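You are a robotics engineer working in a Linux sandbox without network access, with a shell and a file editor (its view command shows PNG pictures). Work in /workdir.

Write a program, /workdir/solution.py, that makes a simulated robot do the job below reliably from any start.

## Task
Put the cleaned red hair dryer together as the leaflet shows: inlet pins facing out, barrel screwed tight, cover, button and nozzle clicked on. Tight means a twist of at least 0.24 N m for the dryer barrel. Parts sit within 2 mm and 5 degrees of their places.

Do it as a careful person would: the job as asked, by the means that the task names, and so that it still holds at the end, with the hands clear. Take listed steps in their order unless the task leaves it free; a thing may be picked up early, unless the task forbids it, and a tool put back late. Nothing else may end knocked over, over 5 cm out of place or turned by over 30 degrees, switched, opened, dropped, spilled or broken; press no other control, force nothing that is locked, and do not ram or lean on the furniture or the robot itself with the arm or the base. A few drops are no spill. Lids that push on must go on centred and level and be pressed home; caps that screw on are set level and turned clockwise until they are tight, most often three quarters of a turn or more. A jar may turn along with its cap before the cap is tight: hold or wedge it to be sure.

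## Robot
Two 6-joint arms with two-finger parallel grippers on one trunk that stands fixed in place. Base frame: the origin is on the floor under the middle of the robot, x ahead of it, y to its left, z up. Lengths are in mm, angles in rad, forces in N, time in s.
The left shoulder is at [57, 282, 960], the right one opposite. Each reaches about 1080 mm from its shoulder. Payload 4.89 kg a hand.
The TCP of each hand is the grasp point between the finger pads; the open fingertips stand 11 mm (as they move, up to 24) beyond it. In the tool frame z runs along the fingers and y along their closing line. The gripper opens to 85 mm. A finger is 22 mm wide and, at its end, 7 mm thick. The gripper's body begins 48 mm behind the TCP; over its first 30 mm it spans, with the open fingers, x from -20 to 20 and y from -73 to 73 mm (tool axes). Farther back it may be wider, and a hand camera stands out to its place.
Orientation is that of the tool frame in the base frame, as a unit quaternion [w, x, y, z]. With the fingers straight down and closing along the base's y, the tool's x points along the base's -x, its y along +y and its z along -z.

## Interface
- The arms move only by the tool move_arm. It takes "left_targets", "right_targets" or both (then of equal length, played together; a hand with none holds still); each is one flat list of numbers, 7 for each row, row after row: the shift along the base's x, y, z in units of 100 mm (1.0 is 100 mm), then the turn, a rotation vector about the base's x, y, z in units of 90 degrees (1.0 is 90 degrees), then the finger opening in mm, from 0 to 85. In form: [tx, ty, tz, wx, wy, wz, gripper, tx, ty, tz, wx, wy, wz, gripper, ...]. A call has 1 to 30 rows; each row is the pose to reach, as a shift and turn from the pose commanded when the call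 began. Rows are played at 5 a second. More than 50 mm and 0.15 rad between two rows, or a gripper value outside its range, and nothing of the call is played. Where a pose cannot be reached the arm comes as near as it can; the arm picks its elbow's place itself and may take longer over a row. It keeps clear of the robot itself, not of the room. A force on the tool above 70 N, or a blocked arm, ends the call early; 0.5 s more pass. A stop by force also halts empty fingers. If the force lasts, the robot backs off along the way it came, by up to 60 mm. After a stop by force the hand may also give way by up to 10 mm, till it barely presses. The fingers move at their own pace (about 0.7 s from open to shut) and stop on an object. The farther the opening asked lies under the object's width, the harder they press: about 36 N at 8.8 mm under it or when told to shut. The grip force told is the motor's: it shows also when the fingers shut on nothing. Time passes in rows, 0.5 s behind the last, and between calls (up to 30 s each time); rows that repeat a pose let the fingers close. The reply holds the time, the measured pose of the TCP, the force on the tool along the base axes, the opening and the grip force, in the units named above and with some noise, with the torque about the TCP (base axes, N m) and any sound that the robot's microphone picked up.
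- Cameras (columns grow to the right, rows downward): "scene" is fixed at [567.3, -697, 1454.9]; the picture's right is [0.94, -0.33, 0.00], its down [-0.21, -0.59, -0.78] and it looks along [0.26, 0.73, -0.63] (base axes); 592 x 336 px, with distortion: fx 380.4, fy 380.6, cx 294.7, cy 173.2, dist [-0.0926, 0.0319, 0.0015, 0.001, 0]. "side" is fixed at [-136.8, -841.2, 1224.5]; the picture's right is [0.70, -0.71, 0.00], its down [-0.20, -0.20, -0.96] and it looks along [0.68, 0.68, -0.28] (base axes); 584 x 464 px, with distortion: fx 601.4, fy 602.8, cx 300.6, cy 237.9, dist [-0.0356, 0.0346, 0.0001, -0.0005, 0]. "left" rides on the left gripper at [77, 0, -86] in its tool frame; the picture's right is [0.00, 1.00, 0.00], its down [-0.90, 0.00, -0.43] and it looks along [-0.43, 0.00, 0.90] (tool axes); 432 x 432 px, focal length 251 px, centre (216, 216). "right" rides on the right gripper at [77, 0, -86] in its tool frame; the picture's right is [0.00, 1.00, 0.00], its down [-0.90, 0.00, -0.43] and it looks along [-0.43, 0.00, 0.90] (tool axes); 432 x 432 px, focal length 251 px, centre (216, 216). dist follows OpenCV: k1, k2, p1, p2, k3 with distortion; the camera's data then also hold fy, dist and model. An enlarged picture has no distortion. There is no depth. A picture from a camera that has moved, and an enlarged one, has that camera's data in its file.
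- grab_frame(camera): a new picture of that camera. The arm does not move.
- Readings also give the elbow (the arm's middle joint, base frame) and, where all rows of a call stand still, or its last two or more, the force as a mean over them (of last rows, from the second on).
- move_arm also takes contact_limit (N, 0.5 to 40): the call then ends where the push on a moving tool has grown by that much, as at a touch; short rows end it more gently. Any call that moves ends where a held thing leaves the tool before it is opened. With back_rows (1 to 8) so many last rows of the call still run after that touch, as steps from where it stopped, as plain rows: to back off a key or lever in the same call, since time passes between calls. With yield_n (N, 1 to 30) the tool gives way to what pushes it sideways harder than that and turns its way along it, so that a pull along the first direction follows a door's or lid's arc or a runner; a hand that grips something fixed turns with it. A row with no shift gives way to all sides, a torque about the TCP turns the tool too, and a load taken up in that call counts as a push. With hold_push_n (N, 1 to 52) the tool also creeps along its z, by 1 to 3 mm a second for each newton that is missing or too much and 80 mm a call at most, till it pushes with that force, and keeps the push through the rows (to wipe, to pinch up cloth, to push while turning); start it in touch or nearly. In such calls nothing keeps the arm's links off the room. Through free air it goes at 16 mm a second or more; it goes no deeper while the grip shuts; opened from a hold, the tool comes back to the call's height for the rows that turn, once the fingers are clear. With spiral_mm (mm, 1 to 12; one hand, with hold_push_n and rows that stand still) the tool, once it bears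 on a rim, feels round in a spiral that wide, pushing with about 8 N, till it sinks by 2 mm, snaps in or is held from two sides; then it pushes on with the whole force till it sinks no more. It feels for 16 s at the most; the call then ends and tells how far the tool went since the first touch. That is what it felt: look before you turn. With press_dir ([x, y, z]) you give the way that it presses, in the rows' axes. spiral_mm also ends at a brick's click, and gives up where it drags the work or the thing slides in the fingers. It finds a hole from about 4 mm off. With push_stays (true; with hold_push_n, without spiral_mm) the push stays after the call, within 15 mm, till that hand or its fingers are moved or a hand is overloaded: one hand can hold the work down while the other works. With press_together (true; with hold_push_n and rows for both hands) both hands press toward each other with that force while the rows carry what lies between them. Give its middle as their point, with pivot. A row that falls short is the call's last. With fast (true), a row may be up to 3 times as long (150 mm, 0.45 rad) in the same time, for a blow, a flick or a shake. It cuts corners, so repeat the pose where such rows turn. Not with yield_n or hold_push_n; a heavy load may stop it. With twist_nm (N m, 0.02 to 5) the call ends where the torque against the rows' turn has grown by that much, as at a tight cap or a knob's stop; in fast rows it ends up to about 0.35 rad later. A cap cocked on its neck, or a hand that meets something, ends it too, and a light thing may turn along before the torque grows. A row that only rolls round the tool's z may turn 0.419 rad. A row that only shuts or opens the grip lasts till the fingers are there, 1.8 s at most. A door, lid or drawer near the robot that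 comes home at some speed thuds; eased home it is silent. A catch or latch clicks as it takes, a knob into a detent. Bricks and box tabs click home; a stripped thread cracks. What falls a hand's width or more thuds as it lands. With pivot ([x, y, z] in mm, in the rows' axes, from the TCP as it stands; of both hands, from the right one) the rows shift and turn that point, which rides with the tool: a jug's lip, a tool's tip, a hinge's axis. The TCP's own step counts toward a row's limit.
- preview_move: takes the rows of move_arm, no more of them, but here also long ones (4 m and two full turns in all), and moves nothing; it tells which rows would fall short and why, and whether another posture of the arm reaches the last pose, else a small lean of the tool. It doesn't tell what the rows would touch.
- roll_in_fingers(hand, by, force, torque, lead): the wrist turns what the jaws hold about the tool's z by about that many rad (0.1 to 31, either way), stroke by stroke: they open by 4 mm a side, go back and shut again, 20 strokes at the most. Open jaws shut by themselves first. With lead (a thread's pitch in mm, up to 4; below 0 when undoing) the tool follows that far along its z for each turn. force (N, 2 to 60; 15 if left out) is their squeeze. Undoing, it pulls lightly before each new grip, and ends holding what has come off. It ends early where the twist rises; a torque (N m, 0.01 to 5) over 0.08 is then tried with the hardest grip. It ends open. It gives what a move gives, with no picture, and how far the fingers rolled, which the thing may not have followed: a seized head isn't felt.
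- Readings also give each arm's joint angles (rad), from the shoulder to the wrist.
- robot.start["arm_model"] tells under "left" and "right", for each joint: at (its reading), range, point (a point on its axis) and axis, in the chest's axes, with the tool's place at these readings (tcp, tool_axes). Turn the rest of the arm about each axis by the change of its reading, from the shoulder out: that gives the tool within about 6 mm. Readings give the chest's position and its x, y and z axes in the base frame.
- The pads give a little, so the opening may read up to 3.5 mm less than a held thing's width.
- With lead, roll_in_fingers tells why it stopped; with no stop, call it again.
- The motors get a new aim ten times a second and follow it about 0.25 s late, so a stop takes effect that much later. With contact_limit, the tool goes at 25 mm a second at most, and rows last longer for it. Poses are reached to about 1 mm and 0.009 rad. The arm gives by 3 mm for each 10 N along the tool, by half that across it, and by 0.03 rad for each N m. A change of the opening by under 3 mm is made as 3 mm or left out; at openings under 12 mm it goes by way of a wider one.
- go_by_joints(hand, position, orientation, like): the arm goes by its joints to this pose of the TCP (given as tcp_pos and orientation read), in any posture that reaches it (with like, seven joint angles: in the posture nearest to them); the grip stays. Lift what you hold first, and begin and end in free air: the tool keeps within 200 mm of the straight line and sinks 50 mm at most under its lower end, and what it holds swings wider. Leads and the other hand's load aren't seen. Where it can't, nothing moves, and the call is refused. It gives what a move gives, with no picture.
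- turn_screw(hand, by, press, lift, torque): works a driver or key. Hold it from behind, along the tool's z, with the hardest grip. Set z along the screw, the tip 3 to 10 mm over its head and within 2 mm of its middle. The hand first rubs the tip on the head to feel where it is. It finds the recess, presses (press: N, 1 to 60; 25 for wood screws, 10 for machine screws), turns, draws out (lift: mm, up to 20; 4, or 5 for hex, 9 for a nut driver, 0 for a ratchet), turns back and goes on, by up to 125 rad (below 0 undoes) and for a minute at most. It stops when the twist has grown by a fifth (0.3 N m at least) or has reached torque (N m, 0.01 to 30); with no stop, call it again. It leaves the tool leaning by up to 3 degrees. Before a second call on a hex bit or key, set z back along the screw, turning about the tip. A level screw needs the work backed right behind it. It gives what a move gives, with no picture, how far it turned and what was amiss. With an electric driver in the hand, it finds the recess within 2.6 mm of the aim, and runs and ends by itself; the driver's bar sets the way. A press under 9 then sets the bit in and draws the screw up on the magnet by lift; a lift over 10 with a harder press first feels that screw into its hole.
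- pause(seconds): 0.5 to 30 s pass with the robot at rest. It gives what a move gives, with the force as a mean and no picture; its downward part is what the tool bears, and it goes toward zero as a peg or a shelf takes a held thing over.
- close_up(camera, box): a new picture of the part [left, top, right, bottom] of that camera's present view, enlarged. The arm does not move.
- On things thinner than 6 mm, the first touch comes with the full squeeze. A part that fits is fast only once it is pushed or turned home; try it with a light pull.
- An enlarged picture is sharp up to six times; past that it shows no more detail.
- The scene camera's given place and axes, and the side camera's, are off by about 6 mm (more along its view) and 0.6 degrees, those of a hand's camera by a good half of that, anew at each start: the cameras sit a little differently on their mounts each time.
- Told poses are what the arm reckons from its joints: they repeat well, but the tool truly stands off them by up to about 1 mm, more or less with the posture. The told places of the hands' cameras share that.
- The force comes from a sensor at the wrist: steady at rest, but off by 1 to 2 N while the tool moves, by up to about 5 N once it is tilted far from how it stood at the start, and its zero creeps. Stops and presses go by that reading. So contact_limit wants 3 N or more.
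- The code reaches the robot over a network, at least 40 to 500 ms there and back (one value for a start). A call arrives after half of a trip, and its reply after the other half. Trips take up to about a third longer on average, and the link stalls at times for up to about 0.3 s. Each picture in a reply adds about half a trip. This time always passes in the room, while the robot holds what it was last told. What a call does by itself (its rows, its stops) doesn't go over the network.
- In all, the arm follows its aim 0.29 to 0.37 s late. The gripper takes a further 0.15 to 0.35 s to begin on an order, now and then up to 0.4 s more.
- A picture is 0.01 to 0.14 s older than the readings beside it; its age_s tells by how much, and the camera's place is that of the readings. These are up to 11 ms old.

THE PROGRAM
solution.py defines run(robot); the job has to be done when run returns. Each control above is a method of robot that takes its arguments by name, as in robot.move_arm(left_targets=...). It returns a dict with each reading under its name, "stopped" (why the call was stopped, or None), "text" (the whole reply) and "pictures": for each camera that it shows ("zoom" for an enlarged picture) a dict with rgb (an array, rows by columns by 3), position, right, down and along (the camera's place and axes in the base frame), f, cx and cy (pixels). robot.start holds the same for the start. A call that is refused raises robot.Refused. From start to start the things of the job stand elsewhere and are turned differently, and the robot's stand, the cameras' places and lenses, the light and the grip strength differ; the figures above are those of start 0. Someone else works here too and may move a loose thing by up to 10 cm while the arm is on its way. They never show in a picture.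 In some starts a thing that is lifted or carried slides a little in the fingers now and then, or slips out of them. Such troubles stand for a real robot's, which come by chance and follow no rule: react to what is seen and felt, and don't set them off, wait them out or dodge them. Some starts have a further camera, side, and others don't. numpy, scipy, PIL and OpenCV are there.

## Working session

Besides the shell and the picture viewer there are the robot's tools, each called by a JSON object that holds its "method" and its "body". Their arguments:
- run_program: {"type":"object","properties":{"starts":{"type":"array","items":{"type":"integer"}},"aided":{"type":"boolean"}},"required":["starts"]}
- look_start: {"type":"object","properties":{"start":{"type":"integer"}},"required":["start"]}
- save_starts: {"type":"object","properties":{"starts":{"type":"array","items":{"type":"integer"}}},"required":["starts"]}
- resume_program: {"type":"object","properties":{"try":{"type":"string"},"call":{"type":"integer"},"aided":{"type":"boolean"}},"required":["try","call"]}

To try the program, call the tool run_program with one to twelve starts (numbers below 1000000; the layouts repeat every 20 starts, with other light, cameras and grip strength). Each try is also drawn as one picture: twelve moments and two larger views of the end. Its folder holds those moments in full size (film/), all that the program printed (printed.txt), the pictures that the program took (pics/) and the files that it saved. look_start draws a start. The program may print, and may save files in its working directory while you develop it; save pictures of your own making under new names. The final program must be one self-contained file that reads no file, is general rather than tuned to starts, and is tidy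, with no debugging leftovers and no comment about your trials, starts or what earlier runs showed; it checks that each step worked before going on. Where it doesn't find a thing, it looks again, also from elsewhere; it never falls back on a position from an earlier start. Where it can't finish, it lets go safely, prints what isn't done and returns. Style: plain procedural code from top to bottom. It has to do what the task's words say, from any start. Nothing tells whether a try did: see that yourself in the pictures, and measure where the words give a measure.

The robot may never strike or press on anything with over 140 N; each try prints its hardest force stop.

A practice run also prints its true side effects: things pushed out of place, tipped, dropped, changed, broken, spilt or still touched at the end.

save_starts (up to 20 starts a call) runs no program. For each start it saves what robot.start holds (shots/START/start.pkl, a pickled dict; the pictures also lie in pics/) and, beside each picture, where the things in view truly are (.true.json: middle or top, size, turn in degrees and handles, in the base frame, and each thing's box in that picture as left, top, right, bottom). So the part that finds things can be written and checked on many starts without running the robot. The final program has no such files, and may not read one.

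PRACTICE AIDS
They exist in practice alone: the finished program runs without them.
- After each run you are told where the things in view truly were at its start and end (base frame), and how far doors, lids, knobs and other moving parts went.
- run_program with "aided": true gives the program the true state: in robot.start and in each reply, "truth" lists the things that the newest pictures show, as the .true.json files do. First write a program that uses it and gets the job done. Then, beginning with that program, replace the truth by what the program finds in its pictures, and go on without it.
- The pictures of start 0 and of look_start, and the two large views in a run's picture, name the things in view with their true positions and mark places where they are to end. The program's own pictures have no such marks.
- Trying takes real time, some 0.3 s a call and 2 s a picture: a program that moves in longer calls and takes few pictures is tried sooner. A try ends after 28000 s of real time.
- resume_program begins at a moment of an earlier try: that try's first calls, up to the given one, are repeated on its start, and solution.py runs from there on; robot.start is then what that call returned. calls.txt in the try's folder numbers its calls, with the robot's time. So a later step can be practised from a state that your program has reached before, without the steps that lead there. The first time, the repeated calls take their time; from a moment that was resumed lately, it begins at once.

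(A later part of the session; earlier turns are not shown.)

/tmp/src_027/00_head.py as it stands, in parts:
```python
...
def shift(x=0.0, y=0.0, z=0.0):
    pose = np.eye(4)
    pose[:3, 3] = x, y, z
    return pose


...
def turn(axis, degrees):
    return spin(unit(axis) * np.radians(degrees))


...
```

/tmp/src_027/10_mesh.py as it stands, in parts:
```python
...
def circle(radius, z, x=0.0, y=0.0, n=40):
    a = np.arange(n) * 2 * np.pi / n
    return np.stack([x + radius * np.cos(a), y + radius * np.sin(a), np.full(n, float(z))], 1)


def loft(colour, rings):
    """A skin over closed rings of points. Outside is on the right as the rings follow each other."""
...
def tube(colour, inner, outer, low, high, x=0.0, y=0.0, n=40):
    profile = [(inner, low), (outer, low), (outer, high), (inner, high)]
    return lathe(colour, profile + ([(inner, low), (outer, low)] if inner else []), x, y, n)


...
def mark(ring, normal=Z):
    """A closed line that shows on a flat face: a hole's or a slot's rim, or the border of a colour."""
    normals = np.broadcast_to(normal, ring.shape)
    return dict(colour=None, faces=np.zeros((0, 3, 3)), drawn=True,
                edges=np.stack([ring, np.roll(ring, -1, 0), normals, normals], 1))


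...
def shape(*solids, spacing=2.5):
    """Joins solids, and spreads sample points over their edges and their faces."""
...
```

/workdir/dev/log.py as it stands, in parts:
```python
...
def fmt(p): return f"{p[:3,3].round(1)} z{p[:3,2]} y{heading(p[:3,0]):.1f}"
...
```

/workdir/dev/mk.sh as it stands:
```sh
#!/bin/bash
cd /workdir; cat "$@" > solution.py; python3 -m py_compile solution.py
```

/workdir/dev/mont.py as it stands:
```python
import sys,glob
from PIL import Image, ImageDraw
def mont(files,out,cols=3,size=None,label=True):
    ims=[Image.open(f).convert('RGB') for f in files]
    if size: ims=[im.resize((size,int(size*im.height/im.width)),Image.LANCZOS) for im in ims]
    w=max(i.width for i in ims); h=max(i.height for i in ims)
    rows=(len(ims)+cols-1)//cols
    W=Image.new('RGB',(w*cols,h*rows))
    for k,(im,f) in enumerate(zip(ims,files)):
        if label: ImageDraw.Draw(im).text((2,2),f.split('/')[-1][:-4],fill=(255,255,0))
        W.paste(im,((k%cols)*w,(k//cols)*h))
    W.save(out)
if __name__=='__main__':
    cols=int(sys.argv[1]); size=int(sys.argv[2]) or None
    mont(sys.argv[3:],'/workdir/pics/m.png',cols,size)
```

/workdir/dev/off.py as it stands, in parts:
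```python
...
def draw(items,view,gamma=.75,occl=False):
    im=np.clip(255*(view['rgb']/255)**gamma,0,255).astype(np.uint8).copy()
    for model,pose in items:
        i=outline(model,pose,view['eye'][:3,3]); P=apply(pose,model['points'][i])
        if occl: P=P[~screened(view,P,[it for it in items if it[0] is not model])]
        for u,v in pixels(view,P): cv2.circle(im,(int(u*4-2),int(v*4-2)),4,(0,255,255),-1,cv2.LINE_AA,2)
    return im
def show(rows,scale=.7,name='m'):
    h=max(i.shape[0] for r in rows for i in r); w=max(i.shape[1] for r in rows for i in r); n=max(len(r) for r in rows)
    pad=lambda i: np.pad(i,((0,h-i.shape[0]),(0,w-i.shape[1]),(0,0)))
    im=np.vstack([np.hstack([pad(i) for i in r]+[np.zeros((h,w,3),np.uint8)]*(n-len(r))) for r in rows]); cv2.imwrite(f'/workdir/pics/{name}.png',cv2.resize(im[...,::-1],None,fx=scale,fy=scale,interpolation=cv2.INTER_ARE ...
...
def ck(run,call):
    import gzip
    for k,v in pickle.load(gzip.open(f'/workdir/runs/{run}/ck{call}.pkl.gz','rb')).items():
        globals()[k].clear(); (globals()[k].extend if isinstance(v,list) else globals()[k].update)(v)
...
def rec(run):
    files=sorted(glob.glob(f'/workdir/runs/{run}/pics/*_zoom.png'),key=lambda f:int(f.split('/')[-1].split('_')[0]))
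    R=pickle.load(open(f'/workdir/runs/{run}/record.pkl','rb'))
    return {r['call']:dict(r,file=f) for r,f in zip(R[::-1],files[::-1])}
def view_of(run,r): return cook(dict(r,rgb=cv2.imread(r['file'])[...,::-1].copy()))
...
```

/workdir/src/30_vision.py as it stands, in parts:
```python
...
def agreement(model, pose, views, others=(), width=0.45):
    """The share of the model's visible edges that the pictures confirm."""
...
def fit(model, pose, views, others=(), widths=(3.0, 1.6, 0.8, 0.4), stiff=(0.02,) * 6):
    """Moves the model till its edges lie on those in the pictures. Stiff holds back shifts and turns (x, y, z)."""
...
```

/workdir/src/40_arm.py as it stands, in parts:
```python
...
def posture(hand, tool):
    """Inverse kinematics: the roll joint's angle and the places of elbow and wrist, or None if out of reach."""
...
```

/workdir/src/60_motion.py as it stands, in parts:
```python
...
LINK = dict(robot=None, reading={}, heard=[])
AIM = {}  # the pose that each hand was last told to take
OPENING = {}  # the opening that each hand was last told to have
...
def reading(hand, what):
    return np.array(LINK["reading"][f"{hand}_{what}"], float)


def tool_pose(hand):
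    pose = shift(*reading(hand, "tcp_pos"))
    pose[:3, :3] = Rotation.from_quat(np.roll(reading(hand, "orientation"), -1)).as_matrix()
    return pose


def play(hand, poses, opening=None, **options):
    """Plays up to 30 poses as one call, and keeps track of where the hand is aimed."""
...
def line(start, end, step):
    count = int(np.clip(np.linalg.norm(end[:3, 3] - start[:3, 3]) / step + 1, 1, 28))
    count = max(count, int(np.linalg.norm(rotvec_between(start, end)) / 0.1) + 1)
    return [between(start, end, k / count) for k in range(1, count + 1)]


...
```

{"method": "run_program", "body": {"starts": [280,283,285,289,292,299]}}

```text
start 280: the program ran to its end; ended at 2640 s after 1834 calls; force stops 0; side effects: td nozzle on the floor; picture: runs/028_start280/film.png
truly, at the start (base frame, mm): lint filter middle [691.0, 144.0, 747.0], turned 92.0 degrees; hair guard middle [809.0, 409.0, 757.0], turned 178.0 degrees; fan wheel middle [981.0, 462.0, 757.0], turned -42.0 degrees; dryer motor middle [905.0, 330.0, 770.0], turned -90.0 degrees; heater coil middle [883.0, 234.0, 785.0], turned -38.0 degrees; heat sleeve middle [918.0, 162.0, 787.0], turned -173.0 degrees; front grille middle [905.0, -12.0, 762.0], turned -90.0 degrees; heat switch middle [709.0, -111.0, 758.0], turned 39.0 degrees; fan switch middle [854.0, -57.0, 770.0], turned 0.0 degrees; cord inlet middle [850.0, -152.0, 765.0], turned 100.0 degrees; dryer barrel middle [913.0, 80.0, 803.0], turned -90.0 degrees; dryer nozzle middle [913.0, -103.0, 785.0], turned -90.0 degrees; handle cover middle [863.0, -263.0, 755.0], turned 26.0 degrees; cool button middle [697.0, -252.0, 746.0], turned 98.0 degrees; dryer housing middle [790.0, 111.0, 781.0], turned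 -90.0 degrees
truly, at the end (base frame, mm): lint filter middle [774.0, 159.0, 817.0], turned 95.0 degrees; hair guard middle [809.0, 409.0, 757.0], turned 178.0 degrees; fan wheel middle [981.0, 462.0, 757.0], turned -42.0 degrees; dryer motor middle [905.0, 330.0, 770.0], turned -90.0 degrees; heater coil middle [883.0, 234.0, 785.0], turned -38.0 degrees; heat sleeve middle [918.0, 162.0, 787.0], turned -173.0 degrees; front grille middle [905.0, -12.0, 762.0], turned -90.0 degrees; heat switch middle [790.0, 95.0, 782.0], turned -90.0 degrees; fan switch middle [790.0, 63.0, 782.0], turned 90.0 degrees; cord inlet middle [790.0, 28.0, 777.0], turned -90.0 degrees; dryer barrel middle [913.0, 80.0, 803.0], turned -90.0 degrees; dryer nozzle middle [744.0, -131.0, 22.0], turned -3.0 degrees; handle cover middle [790.0, 74.0, 792.0], turned -90.0 degrees; cool button middle [789.0, 119.0, 800.0], turned 75.0 degrees
(let go)
(let go)
(let go)
(let go)
(let go)
(let go)
(let go)
the lint filter is not where it was
the lint filter is not to be seen
the lint filter is not to be seen
the lint filter is not to be seen
the lint filter is not to be seen
the lint filter is not to be seen
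the lint filter is not to be seen
the lint filter is not to be seen
the lint filter is not to be seen
the lint filter is not to be seen
the lint filter is not to be seen
Not done: lint filter, hair guard, fan wheel, dryer motor, heater coil, heat sleeve, dryer barrel, front grill

start 283: the program ran to its end; ended at 1909 s after 874 calls; force stops 0; side effects: none; picture: runs/028_start283/film.png
truly, at the start (base frame, mm): lint filter middle [749.0, 198.0, 759.0], turned -93.0 degrees; hair guard middle [786.0, 370.0, 757.0], turned 105.0 degrees; fan wheel middle [881.0, 365.0, 762.0], turned 5.0 degrees; dryer motor middle [883.0, 227.0, 770.0], turned 89.0 degrees; heater coil middle [843.0, 152.0, 785.0], turned 71.0 degrees; heat sleeve middle [902.0, 96.0, 787.0], turned -90.0 degrees; front grille middle [905.0, -112.0, 762.0], turned -90.0 degrees; heat switch middle [888.0, -174.0, 770.0], turned 160.0 degrees; fan switch middle [812.0, -204.0, 770.0], turned -76.0 degrees; cord inlet middle [811.0, -351.0, 753.0], turned -76.0 degrees; dryer barrel middle [913.0, -20.0, 803.0], turned -90.0 degrees; dryer nozzle middle [1035.0, -282.0, 762.0], turned -78.0 degrees; handle cover middle [681.0, -241.0, 749.0], turned -112.0 degrees; cool button middle [868.0, -278.0, 758.0], turned 138.0 degrees; yellow t-shirt middle [853.0, -535.0, 775.0], its own corners (two of the hem, then the upper outer ends) [[773.0, -529.0, 742.0], [852.0, -510.0, 741.0], [870.0, -634.0, 741.0], [793.0, -462.0, 743.0]], the middle of its top edge [946.0, -587.0, 742.0], 18% lying open; dryer housing middle [790.0, 11.0, 781.0], turned -90.0 degrees
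truly, at the end (base frame, mm): lint filter middle [749.0, 198.0, 759.0], turned -93.0 degrees; hair guard middle [786.0, 370.0, 757.0], turned 105.0 degrees; fan wheel middle [881.0, 365.0, 762.0], turned 5.0 degrees; dryer motor middle [883.0, 227.0, 770.0], turned 89.0 degrees; heater coil middle [843.0, 152.0, 785.0], turned 71.0 degrees; heat sleeve middle [902.0, 96.0, 787.0], turned -90.0 degrees; front grille middle [905.0, -112.0, 762.0], turned -90.0 degrees; heat switch middle [791.0, -4.0, 782.0], turned -90.0 degrees; fan switch middle [791.0, -36.0, 782.0], turned -90.0 degrees; cord inlet middle [791.0, -72.0, 777.0], turned -90.0 degrees; dryer barrel middle [913.0, -20.0, 803.0], turned -90.0 degrees; dryer nozzle middle [1035.0, -282.0, 762.0], turned -78.0 degrees; handle cover middle [792.0, -27.0, 803.0], turned 89.0 degrees; cool button middle [868.0, -278.0, 758.0], turned 138.0 degrees
(let go)
(let go)
(let go)
(let go)
the handle cover is not where it was
the fingers have no way to take the handle cover
the left arm has no clear way
the left arm has no clear way
the left arm has no clear way
the left arm has no clear way
the left arm has no clear way
the left arm has no clear way
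the handle cover does not sit right
the fingers have no way to take the handle cover
the handle cover is not where it was
the fingers have no way to take the handle cover
the handle cover is not where it was
the fingers have no way to take the handle cover
Not done: handle cover, cool button, lint filter, hair guard, fan wheel, dryer motor, heater coil, heat sleeve

start 285: the program ran to its end; ended at 1077 s after 720 calls; force stops 0; side effects: none; picture: runs/028_start285/film.png
truly, at the start (base frame, mm): lint filter middle [801.0, 284.0, 759.0], turned 156.0 degrees; hair guard middle [811.0, 437.0, 754.0], turned -99.0 degrees; fan wheel middle [932.0, 440.0, 758.0], turned 101.0 degrees; dryer motor middle [905.0, 280.0, 770.0], turned -90.0 degrees; heater coil middle [856.0, 209.0, 785.0], turned 88.0 degrees; heat sleeve middle [913.0, 122.0, 787.0], turned -90.0 degrees; front grille middle [905.0, -62.0, 762.0], turned -90.0 degrees; heat switch middle [944.0, -125.0, 770.0], turned 117.0 degrees; fan switch middle [910.0, -328.0, 758.0], turned -112.0 degrees; cord inlet middle [893.0, -295.0, 753.0], turned 161.0 degrees; dryer barrel middle [898.0, 37.0, 784.0], turned -2.0 degrees; dryer nozzle middle [999.0, -200.0, 773.0], turned -103.0 degrees; handle cover middle [666.0, -178.0, 749.0], turned -47.0 degrees; cool button middle [818.0, -308.0, 746.0], turned -49.0 degrees; yellow t-shirt middle [853.0, -485.0, 775.0], its own corners (two of the hem, then the upper outer ends) [[773.0, -479.0, 742.0], [852.0, -460.0, 741.0], [870.0, -584.0, 741.0], [793.0, -412.0, 743.0]], the middle of its top edge [946.0, -537.0, 742.0], 18% lying open; dryer housing middle [790.0, 61.0, 781.0], turned -90.0 degrees
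truly, at the end (base frame, mm): lint filter middle [801.0, 284.0, 759.0], turned 156.0 degrees; hair guard middle [811.0, 437.0, 754.0], turned -99.0 degrees; fan wheel middle [932.0, 440.0, 758.0], turned 101.0 degrees; dryer motor middle [905.0, 280.0, 770.0], turned -90.0 degrees; heater coil middle [856.0, 209.0, 785.0], turned 88.0 degrees; heat sleeve middle [913.0, 122.0, 787.0], turned -90.0 degrees; front grille middle [905.0, -62.0, 762.0], turned -90.0 degrees; heat switch middle [873.0, -129.0, 764.0], turned -117.0 degrees; fan switch middle [790.0, 13.0, 782.0], turned 90.0 degrees; cord inlet middle [790.0, -22.0, 777.0], turned -90.0 degrees; dryer barrel middle [898.0, 39.0, 784.0], turned 20.0 degrees; dryer nozzle middle [999.0, -200.0, 773.0], turned -103.0 degrees; handle cover middle [666.0, -178.0, 749.0], turned -47.0 degrees; cool button middle [818.0, -308.0, 746.0], turned -49.0 degrees
(let go)
(let go)
(let go)
the fingers have no way to take the heat switch
the fingers have no way to take the heat switch
the fingers have no way to take the heat switch
the fingers have no way to take the heat switch
the fingers have no way to take the heat switch
the fingers have no way to take the heat switch
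the fingers have no way to take the heat switch
the fingers have no way to take the heat switch
the fingers have no way to take the heat switch
the fingers have no way to take the heat switch
the fingers have no way to take the heat switch
Not done: heat switch, handle cover, cool button, lint filter, hair guard, fan wheel, dryer motor, heater coil

start 289: the program ran to its end; ended at 384 s after 242 calls; force stops 0; side effects: none; picture: runs/028_start289/film.png
truly, at the start (base frame, mm): lint filter middle [790.0, 195.0, 759.0], turned -90.0 degrees; hair guard middle [798.0, 364.0, 757.0], turned 94.0 degrees; fan wheel middle [961.0, 405.0, 750.0], turned -119.0 degrees; dryer motor middle [905.0, 230.0, 770.0], turned -90.0 degrees; heater coil middle [953.0, 101.0, 785.0], turned -1.0 degrees; heat sleeve middle [880.0, 65.0, 787.0], turned 153.0 degrees; front grille middle [905.0, -112.0, 762.0], turned -90.0 degrees; heat switch middle [1007.0, -250.0, 758.0], turned 65.0 degrees; fan switch middle [951.0, -244.0, 770.0], turned -76.0 degrees; cord inlet middle [774.0, -310.0, 765.0], turned -55.0 degrees; dryer barrel middle [913.0, -20.0, 803.0], turned -90.0 degrees; dryer nozzle middle [864.0, -372.0, 773.0], turned 2.0 degrees; handle cover middle [664.0, -185.0, 749.0], turned 157.0 degrees; cool button middle [720.0, -273.0, 746.0], turned 33.0 degrees; dryer housing middle [790.0, 11.0, 781.0], turned -90.0 degrees
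truly, at the end (base frame, mm): lint filter middle [790.0, 195.0, 759.0], turned -90.0 degrees; hair guard middle [798.0, 364.0, 757.0], turned 94.0 degrees; fan wheel middle [961.0, 405.0, 750.0], turned -119.0 degrees; dryer motor middle [905.0, 230.0, 770.0], turned -90.0 degrees; heater coil middle [953.0, 101.0, 785.0], turned -1.0 degrees; heat sleeve middle [880.0, 65.0, 787.0], turned 153.0 degrees; front grille middle [905.0, -112.0, 762.0], turned -90.0 degrees; heat switch middle [1007.0, -250.0, 758.0], turned 65.0 degrees; fan switch middle [712.0, 118.0, 754.0], turned 22.0 degrees; cord inlet middle [790.0, -72.0, 777.0], turned -90.0 degrees; dryer barrel middle [913.0, -20.0, 803.0], turned -90.0 degrees; dryer nozzle middle [864.0, -372.0, 773.0], turned 2.0 degrees; handle cover middle [664.0, -185.0, 749.0], turned 157.0 degrees; cool button middle [720.0, -273.0, 746.0], turned 33.0 degrees; dryer housing middle [790.0, 11.0, 781.0], turned -90.0 degrees; dryer board middle [845.0, 25.0, 759.0], turned -90.0 degrees
(let go)
(let go)
the right arm fell short of its goal
the right arm fell short of its goal
the right arm fell short of its goal
the right arm fell short of its goal
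the right arm fell short of its goal
the right arm fell short of its goal
the right arm fell short of its goal
the right arm fell short of its goal
the right arm fell short of its goal
the right arm fell short of its goal
the right arm fell short of its goal
the right arm fell short of its goal
the right arm fell short of its goal
the right arm fell short of its goal
Not done: fan switch, heat switch, handle cover, cool button, lint filter, hair guard, fan wheel, dryer motor,

start 292: the program ran to its end; ended at 1378 s after 1028 calls; force stops 0; side effects: td inlet on the floor; picture: runs/028_start292/film.png
truly, at the start (base frame, mm): lint filter middle [742.0, 296.0, 759.0], turned -24.0 degrees; hair guard middle [767.0, 400.0, 757.0], turned -178.0 degrees; fan wheel middle [875.0, 436.0, 762.0], turned -157.0 degrees; dryer motor middle [932.0, 296.0, 770.0], turned -20.0 degrees; heater coil middle [830.0, 311.0, 785.0], turned -144.0 degrees; heat sleeve middle [685.0, 95.0, 775.0], turned -158.0 degrees; front grille middle [906.0, -33.0, 762.0], turned -164.0 degrees; heat switch middle [670.0, -121.0, 758.0], turned -149.0 degrees; fan switch middle [976.0, -252.0, 758.0], turned -82.0 degrees; cord inlet middle [694.0, -239.0, 753.0], turned 82.0 degrees; dryer barrel middle [882.0, 64.0, 784.0], turned -121.0 degrees; dryer nozzle middle [1002.0, -185.0, 773.0], turned -163.0 degrees; handle cover middle [810.0, -269.0, 757.0], turned -82.0 degrees; cool button middle [864.0, -192.0, 758.0], turned 156.0 degrees; dryer housing middle [790.0, 111.0, 781.0], turned -90.0 degrees; dryer board middle [845.0, 125.0, 759.0], turned -90.0 degrees
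truly, at the end (base frame, mm): lint filter middle [742.0, 296.0, 759.0], turned -24.0 degrees; hair guard middle [767.0, 400.0, 757.0], turned -178.0 degrees; fan wheel middle [875.0, 436.0, 762.0], turned -157.0 degrees; dryer motor middle [932.0, 296.0, 770.0], turned -20.0 degrees; heater coil middle [830.0, 311.0, 785.0], turned -144.0 degrees; heat sleeve middle [685.0, 95.0, 775.0], turned -158.0 degrees; front grille middle [906.0, -33.0, 762.0], turned -164.0 degrees; heat switch middle [670.0, -121.0, 758.0], turned -149.0 degrees; fan switch middle [976.0, -252.0, 758.0], turned -82.0 degrees; cord inlet middle [576.0, 528.0, 13.0], turned 57.0 degrees; dryer barrel middle [882.0, 64.0, 784.0], turned -121.0 degrees; dryer nozzle middle [1002.0, -185.0, 773.0], turned -163.0 degrees; handle cover middle [810.0, -269.0, 757.0], turned -82.0 degrees; cool button middle [864.0, -192.0, 758.0], turned 156.0 degrees
(let go)
the cord inlet is not where it was
the cord inlet is not where it was
the cord inlet is not where it was
the cord inlet is not where it was
the cord inlet is not where it was
the cord inlet is not where it was
the cord inlet is not where it was
the cord inlet is not where it was
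the cord inlet is not where it was
the cord inlet is not where it was
the cord inlet is not to be seen
Not done: cord inlet, fan switch, heat switch, handle cover, cool button, lint filter, hair guard, fan wheel,

start 299: the program ran to its end; ended at 727 s after 413 calls; force stops 0; side effects: none; picture: runs/028_start299/film.png
truly, at the start (base frame, mm): lint filter middle [716.0, 261.0, 755.0], turned 135.0 degrees; hair guard middle [834.0, 343.0, 757.0], turned 36.0 degrees; fan wheel middle [988.0, 404.0, 756.0], turned -88.0 degrees; dryer motor middle [938.0, 286.0, 770.0], turned 26.0 degrees; heater coil middle [913.0, 195.0, 785.0], turned -90.0 degrees; heat sleeve middle [698.0, -28.0, 775.0], turned 94.0 degrees; front grille middle [905.0, -62.0, 762.0], turned -90.0 degrees; heat switch middle [706.0, -92.0, 758.0], turned -23.0 degrees; fan switch middle [999.0, -223.0, 752.0], turned 10.0 degrees; cord inlet middle [748.0, -305.0, 753.0], turned 26.0 degrees; dryer barrel middle [652.0, 57.0, 772.0], turned -179.0 degrees; dryer nozzle middle [682.0, -167.0, 773.0], turned 129.0 degrees; handle cover middle [825.0, -170.0, 761.0], turned -90.0 degrees; cool button middle [804.0, -311.0, 746.0], turned 24.0 degrees; dryer housing middle [790.0, 61.0, 781.0], turned -90.0 degrees; yellow t-shirt middle [853.0, -485.0, 775.0], its own corners (two of the hem, then the upper outer ends) [[773.0, -479.0, 742.0], [852.0, -460.0, 741.0], [870.0, -584.0, 741.0], [793.0, -412.0, 743.0]], the middle of its top edge [946.0, -537.0, 742.0], 18% lying open
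truly, at the end (base frame, mm): lint filter middle [716.0, 261.0, 755.0], turned 135.0 degrees; hair guard middle [834.0, 343.0, 757.0], turned 36.0 degrees; fan wheel middle [988.0, 404.0, 756.0], turned -88.0 degrees; dryer motor middle [938.0, 286.0, 770.0], turned 26.0 degrees; heater coil middle [913.0, 195.0, 785.0], turned -90.0 degrees; heat sleeve middle [785.0, 127.0, 791.0], turned 116.0 degrees; front grille middle [905.0, -62.0, 762.0], turned -90.0 degrees; heat switch middle [660.0, -111.0, 758.0], turned -18.0 degrees; fan switch middle [791.0, 13.0, 782.0], turned -90.0 degrees; cord inlet middle [790.0, -22.0, 777.0], turned -90.0 degrees; dryer barrel middle [652.0, 57.0, 772.0], turned -179.0 degrees; dryer nozzle middle [657.0, 177.0, 762.0], turned 123.0 degrees; handle cover middle [825.0, -170.0, 761.0], turned -90.0 degrees; cool button middle [804.0, -311.0, 746.0], turned 24.0 degrees; dryer housing middle [790.0, 61.0, 781.0], turned -90.0 degrees; dryer board middle [845.0, 75.0, 759.0], turned -90.0 degrees
the right arm was stopped: stopped in row 14 (right hand): the held thing left the tool; the commanded pose is
(let go)
(let go)
(let go)
(let go)
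there is no free spot for the dryer nozzle
there is no free spot for the dryer nozzle
the right arm fell short of its goal
the right arm fell short of its goal
the right arm fell short of its goal
the right arm fell short of its goal
the right arm fell short of its goal
the right arm fell short of its goal
the right arm fell short of its goal
the right arm fell short of its goal
the right arm fell short of its goal
the right arm fell short of its goal
Not done: heat switch, handle cover, cool button, lint filter, hair guard, fan wheel, dryer motor, heater coil
```

```bash
cd /workdir && tail -32 runs/028_start289/log.txt | head -22 | cut -c1-170; sed -n '150,160p' runs/028_start289/calls.txt | cut -c1-250; echo; grep -n -B14 -m1 'fell short' runs/028_start299/log.txt | cut -c1-170
```

```text
the right arm fell short of its goal
211   352 empty right False 33.6
213   354 survey 3
the right arm fell short of its goal
214   355 empty right False 33.6
216   357 survey 4
the right arm fell short of its goal
217   358 empty right False 33.6
219   360 survey 5
the right arm fell short of its goal
220   362 empty right False 33.6
222   363 survey 6
the right arm fell short of its goal
223   364 empty right False 33.6
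225   366 survey 7
the right arm fell short of its goal
226   368 empty right False 33.6
228   370 survey 8
the right arm fell short of its goal
229   371 empty right False 33.6
231   373 survey 9
the right arm fell short of its goal
150 264.6 s move_arm
151 266.4 s move_arm
152 267.4 s move_arm
153 271.4 s move_arm
154 274.9 s move_arm
155 275.1 s close_up
156 275.2 s close_up
157 275.4 s close_up
158 275.5 s close_up
159 277.7 s move_arm
160 277.8 s close_up

115-370   664   take sees [694.3 -52.7 775.3] z[ 0.22 -0.91 -0.35] y7.6 0.76
116-372   668   feel 4.0 short -0.1  F [ 0.4 -1.  -0.4]
117-374   672  stand down
118-375   672   held [-14.7  -0.   12. ] z[ 1.   -0.    0.02] y-90.0 moved [-0.8 -0.   0.1] 1.0 sure 0.71 w 56.1
119-there is no free spot for the dryer nozzle
120-375   672 empty right True 56.1
121-376   675  stand down
122-377   675   held [-14.7  -0.   12.2] z[1.   0.   0.01] y-89.9 moved [ 0.  -0.   0.2] 0.6 sure 0.76 w 56.1
123-there is no free spot for the dryer nozzle
124-377   675  stand down
125-378   675   held [-14.7  -0.   12.2] z[1.   0.   0.01] y-89.8 moved [-0. -0.  0.] 0.1 sure 0.76 w 56.1
126-381   686   held [-14.7  -0.   12. ] z[ 1.   -0.    0.02] y-90.0 moved [-0.  -0.  -0.2] 0.7 sure 0.76 w 56.1
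127-382   689   feel 4.0 short 2.1 [ -72.45 -106.52   24.61] F [0.9 0.4 2.1]
128-384   693 survey 3
129:the right arm fell short of its goal
```

```bash
cd /workdir && grep -n -B16 -A3 -m1 'fell short' runs/028_start289/log.txt | cut -c1-170; echo; sed -n '85,114p;129,134p' runs/028_start299/log.txt | cut -c1-170; ls runs/028_start289/film runs/028_start289/ck*
```

```text
61-144   250   take sees [ 951.  -243.3  752. ] z[ 0. -0.  1.] y103.2 0.72
62-146   253   feel 4.0 short 0.4  F [0.2 0.8 0.4]
63-149   263    ! move_arm  heard thud
64-150   265  LETGO fan switch [ 866.8 -130.8  865. ] z[ 0.   -0.01  1.  ] y-179.4
65-(let go)
66-150   265 empty right True 18.8
67-152   267 survey 1
68-184   291 search fan switch [ 869.7 -142.2  764.2] z[-0.04 -1.   -0.02] y-2.5 0.4
69-184   291 == fan switch
70-188   308  pose front grille [ 905.3 -111.4  751.6] z[ 0. -0.  1.] y8.9 0.68
71-192   316  pose fan switch [ 870.5 -142.3  765.7] z[-0.08 -1.   -0.01] y-4.5 0.78
72-192   316  take fan switch right w 24 open 38 tool [ 868.7 -165.5  783. ] z[ 0.04  0.5  -0.86] y-94.5 rest 0 cost 3.7
73-195   326   take sees [ 870.4 -142.4  765.8] z[-0.08 -1.   -0.01] y-4.7 0.73
74-197   330   feel 4.0 short -0.2  F [-2.  -0.6  2. ]
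75-199   334  stand down
76-200   334   held [-10.8   0.   26.7] z[ 0.87 -0.   -0.5 ] y-90.2 moved [ 0.   0.  -0.2] 0.3 sure 0.64 w 24.0
77:the right arm fell short of its goal
78-201   340 empty right True 24.0
79-202   342  stand down
80-203   342   held [-10.2  -0.3  26.3] z[ 0.86  0.01 -0.51] y-89.6 moved [ 0.5 -0.3 -0.4] 1.0 sure 0.62 w 24.0

259   457  take heat sleeve left w 43.6 open 57.6 tool [697.7 -28.7 802. ] z[ 0.  0. -1.] y154.8 rest 0 cost 0.0
262   467   take sees [697.8 -28.5 739.6] z[0. 0. 1.] y-7.1 0.59
264   471   feel 4.0 short 0.0  F [0.6 0.4 0.7]
266   476  stand down
267   476   held [ 0.6  0.1 62.2] z[-0. -0. -1.] y159.6 moved [ 0.1  0.1 -0.3] 0.1 sure 0.6 w 43.3
269   482   LETGO heat sleeve [772.5 116.5 827.2] z[ 0. -0.  1.] y7.8
(let go)
269   482 empty left True 34.9
271   486 survey 1
302   512 search heat sleeve [795.2 124.4 756.3] z[-0.11  0.03  0.99] y16.1 0.25
302   512 == heat switch
306   531  pose heat switch [705.6 -92.9 739.6] z[0. 0. 1.] y157.3 0.75
310   543  pose dryer nozzle [ 681.5 -167.8  739.8] z[0. 0. 1.] y128.7 0.72
310   543  take dryer nozzle left w 56.4 open 70.4 tool [ 681.5 -167.8  771.7] z[-0. -0. -1.] y128.7 rest 0 cost 0.1
314   560   take sees [ 682.2 -167.4  739. ] z[-0. -0.  1.] y129.1 0.6
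316   564   feel 4.0 short -0.0  F [-0.3  1.2  0.4]
318   569  stand down
319   569   held [ 0.5  0.1 30.6] z[-0.01 -0.01 -1.  ] y1.0 moved [ 0.5  0.1 -1.6] 1.0 sure 0.47 w 56.1
320   574     ! move_arm  heard thud
321   576   LETGO dryer nozzle [739.3 -15.5 858.8] z[ 0.   -0.01  1.  ] y147.6
(let go)
321   576 empty left True 48.1
323   579 survey 2
354   608 search heat switch [ 660.1 -111.6  737.1] z[-0.03  0.01  1.  ] y162.8 0.61
354   608 search dryer nozzle [695.3 -55.1 771.2] z[ 0.21 -0.95 -0.22] y12.6 0.4
354   608 == heat switch
358   630  pose dryer nozzle [694.5 -52.4 775.1] z[ 0.22 -0.91 -0.35] y7.6 0.74
362   638  pose heat switch [ 659.9 -111.2  739. ] z[0. 0. 1.] y162.5 0.77
366   648  pose dryer nozzle [694.4 -52.6 775.4] z[ 0.22 -0.91 -0.35] y7.7 0.56
366   648  take dryer nozzle right w 56.4 open 70.4 tool [695.1 -70.1 781.2] z[ 0.2  0.4 -0.9] y-76.1 rest 20 cost 11.2
the right arm fell short of its goal
385   695 empty right False 70.3
387   697 survey 4
the right arm fell short of its goal
388   699 empty right False 70.3
390   701 survey 5
runs/028_start289/ck104.pkl.gz
runs/028_start289/ck133.pkl.gz
runs/028_start289/ck184.pkl.gz
runs/028_start289/ck52.pkl.gz

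runs/028_start289/film:
00_0s.png
01_19s.png
02_34s.png
03_51s.png
04_95s.png
05_118s.png
06_152s.png
07_191s.png
08_231s.png
09_278s.png
10_340s.png
11_384s.png
```

View /workdir/runs/028_start289/film.png

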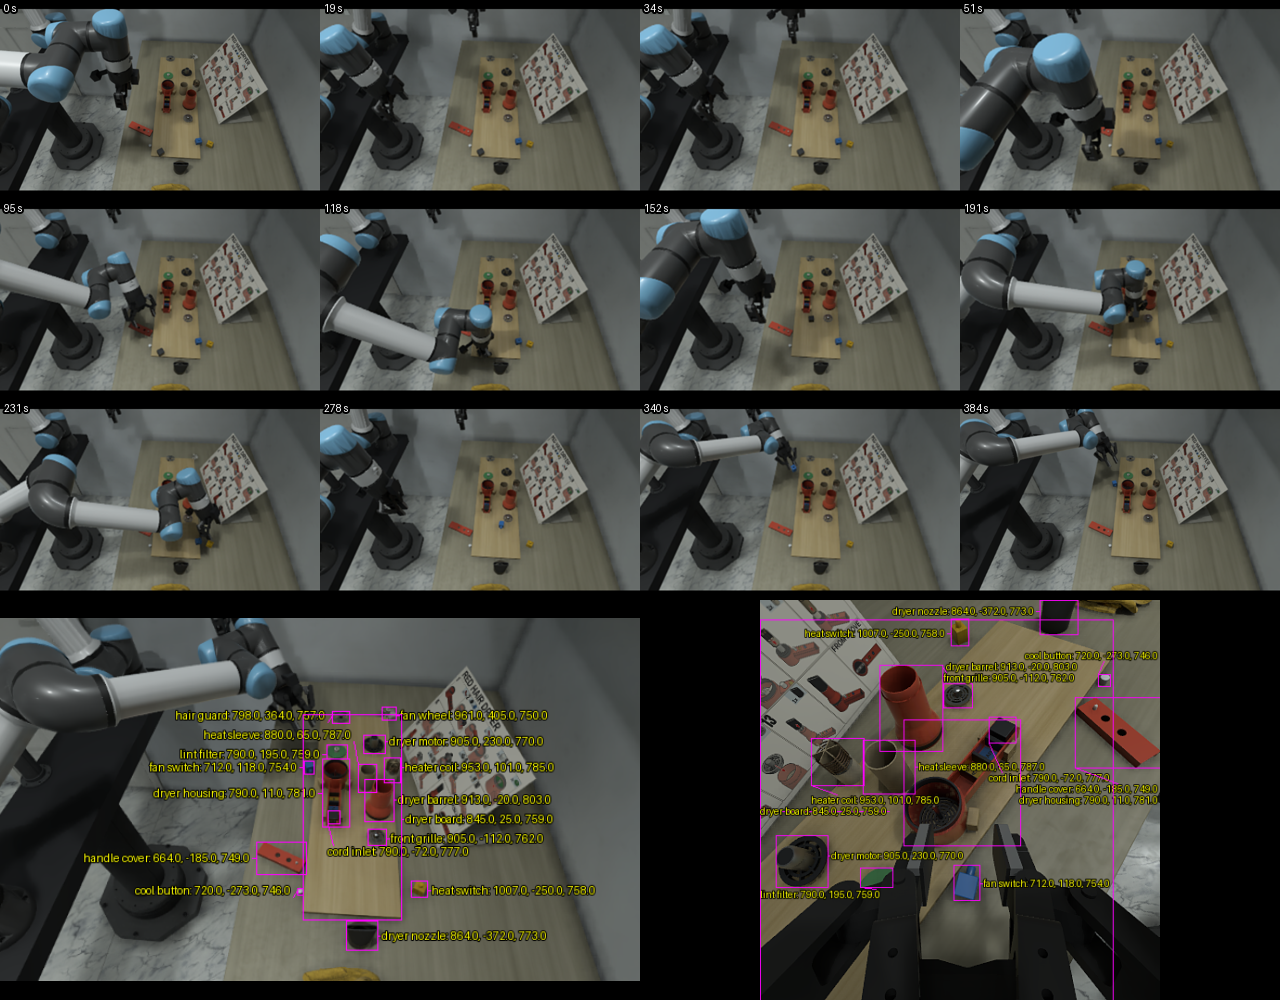

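```bash
cd /workdir && sed -n '198,206p' runs/028_start289/calls.txt; cat > /tmp/probe.py <<'EOF'

def run(robot):
    LINK.update(robot=robot,reading=dict(robot.start)); hand='right'
    print(robot.start['text'][:1500])
    print(fmt(tool_pose(hand)), posture(hand,tool_pose(hand)))
    import json; print(json.dumps(robot.start.get('arm_model',{}).get('right'))[:1500])
    AIM[hand],OPENING[hand]=tool_pose(hand),15
    for d in ((0,0,60),(-40,-40,0),(-80,-80,0)):
        goal=shift(*d)@AIM[hand]
        r=play(hand,line(AIM[hand],goal,20)); print(r['text'][:300], fmt(goal),fmt(tool_pose(hand)),reading(hand,'joint angles'))
EOF
dev/mk.sh src/*.py dev/log.py /tmp/probe.py
```

```text
198 332.8 s move_arm
199 334.4 s move_arm
200 334.5 s close_up
201 340.0 s move_arm
202 341.5 s move_arm
203 341.6 s close_up
204 343.1 s move_arm
205 343.2 s close_up
206 344.7 s move_arm
```

{"method": "resume_program", "body": {"try": "runs/028_start289", "call": 201}}

```text
start 289: the program ran to its end; ended at 343 s after 3 calls; force stops 0; side effects: td speed is still touched; picture: runs/029_start289/film.png
truly, at the start (base frame, mm): lint filter middle [790.0, 195.0, 759.0], turned -90.0 degrees; hair guard middle [798.0, 364.0, 757.0], turned 94.0 degrees; fan wheel middle [961.0, 405.0, 750.0], turned -119.0 degrees; dryer motor middle [905.0, 230.0, 770.0], turned -90.0 degrees; heater coil middle [953.0, 101.0, 785.0], turned -1.0 degrees; heat sleeve middle [880.0, 65.0, 787.0], turned 153.0 degrees; front grille middle [905.0, -112.0, 762.0], turned -90.0 degrees; heat switch middle [1007.0, -250.0, 758.0], turned 65.0 degrees; fan switch middle [951.0, -244.0, 770.0], turned -76.0 degrees; cord inlet middle [774.0, -310.0, 765.0], turned -55.0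 degrees; dryer barrel middle [913.0, -20.0, 803.0], turned -90.0 degrees; dryer nozzle middle [864.0, -372.0, 773.0], turned 2.0 degrees; handle cover middle [664.0, -185.0, 749.0], turned 157.0 degrees; cool button middle [720.0, -273.0, 746.0], turned 33.0 degrees; dryer housing middle [790.0, 11.0, 781.0], turned -90.0 degrees
truly, at the end (base frame, mm): lint filter middle [790.0, 195.0, 759.0], turned -90.0 degrees; hair guard middle [798.0, 364.0, 757.0], turned 94.0 degrees; fan wheel middle [961.0, 405.0, 750.0], turned -119.0 degrees; dryer motor middle [905.0, 230.0, 770.0], turned -90.0 degrees; heater coil middle [953.0, 101.0, 785.0], turned -1.0 degrees; heat sleeve middle [880.0, 65.0, 787.0], turned 153.0 degrees; front grille middle [905.0, -112.0, 762.0], turned -90.0 degrees; heat switch middle [1007.0, -250.0, 758.0], turned 65.0 degrees; fan switch middle [702.0, 95.0, 929.0], turned 37.0 degrees; cord inlet middle [790.0, -72.0, 777.0], turned -90.0 degrees; dryer barrel middle [913.0, -20.0, 803.0], turned -90.0 degrees; dryer nozzle middle [864.0, -372.0, 773.0], turned 2.0 degrees; handle cover middle [664.0, -185.0, 749.0], turned 157.0 degrees; cool button middle [720.0, -273.0, 746.0], turned 33.0 degrees; dryer housing middle [790.0, 11.0, 781.0], turned -90.0 degrees; dryer board middle [845.0, 25.0, 759.0], turned -90.0 degrees
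[-0.2, 0.0, 960.0]
chest axes: [[1.0, 0.0001, 0.0], [-0.0001, 1.0, 0.0], [0.0, 0.0, 1.0]]
[698.  115.  908.3] z[ 0.52 -0.55 -0.66] y-60.6 {'roll': np.float64(80.56386945294344), 'span': np.float64(739.7092103121486), 'joints': array([[ 573.19,  248.26, 1067.13],
       [ 500.44,  179.64, 1067.54],
       [ 592.39,   82.16, 1067.54],
       [ 510.97,    5.37, 1103.63],
       [ 415.98,  -84.23, 1145.73],
       [ 320.99, -173.83, 1187.84]])}
{"at": [0.07086, 0.25866, 0.0, 1.43536, 1.69506, 1.5694, 0.07261], "range": [[-2.96706, 2.96706], [-1.65806, 1.95477], [0.0, 0.0], [0.03491, 2.86234], [-1.15192, 4.76475], [-2.96706, 2.96706], [-3.05433, 3.05433]], "point": [[60.0, -420.0, 0.0], [50.2, -282.3, 0.0], [50.2, -282.3, 0.0], [167.9, -405.3, 410.9], [556.0, -377.8, 362.7], [547.0, -251.1, 362.7], [646.8, -243.9, 262.8]], "axis": [[0.0, 0.0, 1.0], [-0.0708, 0.9975, 0.0], [0.0, 0.0, 0.0], [-0.0708, 0.9975, 0.0], [0.0708, -0.9975, 0.0], [-0.9975, -0.0708, -0.001], [0.0009, 0.0015, -1.0]], "slides": [false, false, false, false, false, false, false], "tcp": [647.0, -243.7, 120.7], "tool_axes": [[-1.0, 0.0018, -0.0009], [0.0018, 1.0, 0.0015], [0.0009, 0.0015, -1.0]]}
t: 341.3
left_tcp_pos: [500.2, 300.0, 1079.4]
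left_orientation: [0.13, -0.001, 0.992, 0.0]
left_ft_force: [1.2, 1.2, 0.0]
left_wrist_torque: [-0.16, 0.16, -0.08]
left_width: 85.2
left_grip_force: 0.1
left_joint angles: [-0.037, -0.253, 0.0, 2.039, 2.046, 1.562, -0.033]
left_elbow: [-46.1, 409.0, 137 [698.  115.  968.3] z[ 0.52 -0.55 -0.66] y-60.6 [698.3 114.5 935.8] z[ 0.52 -0.55 -0.66] y-60.5 [ 0.76  0.98  0.    0.85  1.83  2.42 -1.41]
t: 342.3
left_tcp_pos: [500.1, 300.0, 1079.4]
left_orientation: [0.13, -0.001, 0.992, 0.0]
left_ft_force: [1.0, 1.3, 0.1]
left_wrist_torque: [-0.18, 0.15, -0.08]
left_width: 85.2
left_grip_force: 0.0
left_joint angles: [-0.038, -0.253, 0.0, 2.039, 2.046, 1.56, -0.033]
left_elbow: [-46.1, 409.0, 1370 [658.3  74.5 935.8] z[ 0.52 -0.55 -0.66] y-60.5 [691.4 107.9 935.9] z[ 0.52 -0.55 -0.66] y-60.5 [ 0.76  0.95  0.    0.91  1.85  2.42 -1.41]
t: 343.3
left_tcp_pos: [500.2, 300.1, 1079.4]
left_orientation: [0.13, -0.001, 0.992, 0.0]
left_ft_force: [1.1, 1.3, -0.2]
left_wrist_torque: [-0.18, 0.14, -0.08]
left_width: 85.2
left_grip_force: 0.1
left_joint angles: [-0.037, -0.253, 0.0, 2.039, 2.046, 1.562, -0.033]
left_elbow: [-46.1, 409.0, 13 [611.4  27.9 935.9] z[ 0.52 -0.55 -0.66] y-60.5 [691.5 108.  935.7] z[ 0.52 -0.55 -0.66] y-60.5 [ 0.76  0.95  0.    0.91  1.85  2.42 -1.41]
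```

```bash
cd /workdir && grep -n -B12 -A3 -m1 'no way to take' runs/028_start285/log.txt | cut -c1-150; echo; grep -n -A45 'LETGO handle cover' runs/028_start283/log.txt | cut -c1-150; echo; grep -n 'LETGO' runs/028_start280/log.txt runs/028_start292/log.txt| cut -c1-150;  grep -n -A12 'LETGO lint' runs/028_start280/log.txt | cut -c1-150; python3 dev/mont.py 3 430 $(ls runs/028_start285/o*heat_switch.jpg | tail -1) $(ls runs/028_start283/o*look_handle_cover.jpg | sed -n '4p') $(ls runs/028_start280/o*look_lint_filter.jpg | tail -1)
```

```text
115-261   474  take heat switch right w 24 open 38 tool [ 940.9 -126.7  784.3] z[ 0.16  0.08 -0.98] y-153.3 rest 0 cost 0.7
116-264   481   take sees [ 944.  -125.1  751.4] z[0. 0. 1.] y116.6 0.58
117-266   484   feel 4.0 short -0.2  F [ 0.2  0.  -0.3]
118-268   488  stand down
119-269   488   held [ 2.4  0.  32.4] z[-0.17 -0.   -0.99] y90.1 moved [ 0.3  0.  -0.4] 0.2 sure 0.61 w 24.1
120-271   493   LETGO heat switch [833.5 -59.4 836.8] z[-0. -0.  1.] y118.1
121-(let go)
122-271   493 empty right True 14.8
123-273   496 survey 1
124-305   518 == heat switch
125-310   535  pose heat switch [789.8  32.3 775.7] z[ 0.02  1.   -0.05] y70.1 0.44
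126-313   544  pose heat switch [790.2  56.7 771.9] z[ 0.01 -0.99  0.14] y-85.5 0.51
127:the fingers have no way to take the heat switch
128-313   544 empty left False 85.2
129-315   551 survey 2
130-346   572 == heat switch

148:384   926  LETGO handle cover [757.7 -63.4 863.5] z[-0.  0.  1.] y-96.7
149-(let go)
150-384   926 empty right True 27.2
151-386   929 survey 1
152-418   966 == handle cover
153-422   985  pose handle cover [789.1 -23.3 774. ] z[ 0.13 -0.04  0.99] y91.3 0.3
154-425   997  pose handle cover [792.8 -22.2 767.3] z[0. 0. 1.] y89.9 0.35
155-the handle cover is not where it was
156-425   997 empty right False 85.1
157-427  1003 survey 2
158-459  1042 search handle cover [713.  -55.  740.6] z[-0.1   0.04  0.99] y89.2 0.38
159-459  1042 == handle cover
160-463  1061  pose handle cover [712.7 -52.4 738.7] z[ 0.13 -0.07  0.99] y-90.4 0.48
161-466  1072  pose handle cover [712.9 -51.7 738.6] z[ 0.13 -0.07  0.99] y-90.6 0.41
162-the fingers have no way to take the handle cover
163-466  1072 empty right False 85.1
164-468  1086 survey 3
165-500  1123 search handle cover [713.5 -54.5 742.2] z[-0.22 -0.06  0.97] y-90.4 0.45
166-500  1123 == handle cover
167-504  1143  pose handle cover [712.6 -52.9 742.8] z[ 0.06 -0.1   0.99] y-89.0 0.43
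168-507  1157  pose handle cover [711.9 -53.7 745.3] z[-0.   -0.06  1.  ] y-90.2 0.42
169-507  1157  take handle cover left w 36 open 50 tool [712.   -7.6 777.1] z[ 0.    0.06 -1.  ] y89.8 rest 0 cost 2.1
170-512  1179   take sees [711.6 -53.9 745.4] z[ 0.   -0.07  1.  ] y-90.0 0.5
171-514  1184   feel 4.0 short -0.2  F [ 1.5  0.6 -0.3]
172-516  1189  stand down
173-517  1189   held [-56.1  -0.1  45.8] z[-0.06  0.   -1.  ] y-179.5 moved [-7.5 -0.1 17.2] 3.7 sure 0.48 w 36.1
174-the left arm has no clear way
175-517  1189 empty left True 36.1
176-518  1193  stand down
177-519  1193   held [-55.7  -0.   45.4] z[-0.06  0.   -1.  ] y-179.5 moved [ 0.3  0.1 -0.5] 0.1 sure 0.52 w 36.1
178-the left arm has no clear way
179-519  1193  stand down
180-520  1193   held [-55.7   0.   45.4] z[-0.06  0.   -1.  ] y-179.5 moved [ 0.  0. -0.] 0.0 sure 0.52 w 36.1
181-the left arm has no clear way
182-524  1207 survey 4
183-555  1240 search handle cover [711.4 -58.  758.8] z[-0.17 -0.03 -0.99] y-91.6 0.43
184-555  1240 == handle cover
185-559  1261  pose handle cover [713.5 -55.5 741.5] z[ 0.05 -0.07  1.  ] y-90.1 0.46
186-562  1276  pose handle cover [712.  -54.5 745.4] z[-0.   -0.07  1.  ] y-90.0 0.46
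187-562  1276  take handle cover left w 36 open 45.0 tool [712.   -8.5 775.7] z[ 0.    0.07 -1.  ] y90.0 rest 0 cost 2.0
188-567  1298   take sees [711.8 -54.6 745.4] z[-0.   -0.07  1.  ] y-89.8 0.52
189-569  1303   feel 4.0 short 0.4  F [1.3 0.  0. ]
190-571  1307  stand down
191-572  1307   held [-54.1  -0.1  43.7] z[-0.07  0.01 -1.  ] y-179.4 moved [-6.3 -0.1 16.5] 4.2 sure 0.49 w 36.1
192-the left arm has no clear way
193-572  1307 empty left True 36.1

runs/028_start280/log.txt:33: 68   124  LETGO cord inlet [ 821.4 -100.3  866. ] z[-0. -0.  1.] y148.5
runs/028_start280/log.txt:62:152   273  LETGO fan switch [853.8 -56.9 847.9] z[ 0. -0.  1.] y-0.0
runs/028_start280/log.txt:78:208   359   LETGO dryer nozzle [784.8 -49.6 867.3] z[0.01 0.   1.  ] y106.8
runs/028_start280/log.txt:125:446   730  LETGO heat switch [727.7 -73.3 866. ] z[0. 0. 1.] y9.6
runs/028_start280/log.txt:158:569   951  LETGO handle cover [ 859.2 -246.1  882.2] z[ 0.14 -0.3   0.94] y37.0
runs/028_start280/log.txt:185:674  1117  LETGO cool button [ 709.2 -200.4  861.6] z[-0.  0.  1.] y-0.5
runs/028_start280/log.txt:224:801  1339  LETGO lint filter [773.8 158.6 878.3] z[-0.  0.  1.] y1.1
runs/028_start292/log.txt:30: 65   113  LETGO cord inlet [ 721.9 -149.8  845.8] z[0.   0.01 1.  ] y137.1
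224:801  1339  LETGO lint filter [773.8 158.6 878.3] z[-0.  0.  1.] y1.1
225-(let go)
226-801  1339 empty left True 5.6
227-803  1342 survey 1
228-834  1362 search dryer nozzle [1121.5  263.4  772.2] z[-0.98  0.2   0.01] y85.5 0.1
229-834  1362 survey 2
230-866  1397 search dryer nozzle [1193.   257.7  780.7] z[-0.09  0.75 -0.65] y-167.5 0.07
231-866  1397 == lint filter
232-871  1421  pose lint filter [787.4 174.7 747.3] z[-0.28 -0.03  0.96] y4.4 0.24
233-the lint filter is not where it was
234-871  1421 empty left False 85.1
235-873  1424 survey 2
236-904  1448 search lint filter None 0.0
```

View /workdir/pics/m.png

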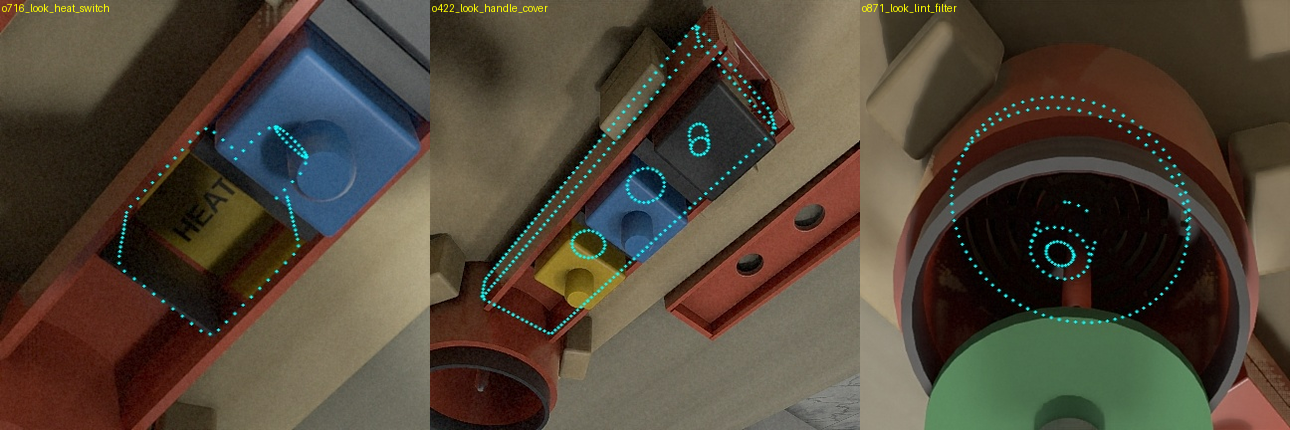

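```bash
cd /workdir; cat > /tmp/t8.py <<'EOF'
exec(open('/workdir/dev/off.py').read())
run='028_start283'; R=rec(run); ck(run,459); name='handle cover'
calls=[c for c in sorted(R) if 459<c<=466 or 500<c<=507]; V=[view_of(run,R[c]) for c in calls]; print(calls)
def cover2(t=2.0,depth=9.0):
    def ring(i,z): return [(-62+i,-18+i,z),(62-i,-18+i,z),(62-i,18-i,z),(-62+i,18-i,z)]
    body=loft('red',[[(0,0,depth)]*4,ring(t,depth),ring(t,0),ring(0,0),ring(0,11),[(0,0,11)]*4])
    holes=[mark(circle(6.4,z,x,0,24),n) for x in (-22,10) for z,n in ((11,Z),(depth,-Z))]
    return shape(body,tube("white", 0, 2.75, 11, 18.5, -45.7, 0, 16),*holes)
m=cover2()
best=max((fit(m,shift(712,-54,z)@turn(Z,a)@turn(Y,180+b),V) for a in (90,-90) for z in (752,756) for b in (0,4,-4)),key=lambda p:agreement(m,p,V))
print(fmt(best),agreement(m,best,V))
for t in (1.5,2,2.5,3):
    print(t,[round(agreement(mm,fit(mm,best,V,widths=(.8,.4)),V),2) for mm in [cover2(t,d) for d in (7,8,8.5,9,9.5)]])
show([[draw([(m,best)],v) for v in V[:3]]],1)
EOF
python3 /tmp/t8.py
```

```text
[461, 463, 466, 502, 504, 507]
[711.46 -54.87 755.44] z[ 0.    0.07 -1.  ] yaw -90.5 0.4433850379900246
1.5 [np.float64(0.38), np.float64(0.39), np.float64(0.4), np.float64(0.39), np.float64(0.39)]
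2 [np.float64(0.42), np.float64(0.44), np.float64(0.44), np.float64(0.44), np.float64(0.44)]
2.5 [np.float64(0.42), np.float64(0.44), np.float64(0.45), np.float64(0.46), np.float64(0.46)]
3 [np.float64(0.39), np.float64(0.41), np.float64(0.43), np.float64(0.44), np.float64(0.43)]
```

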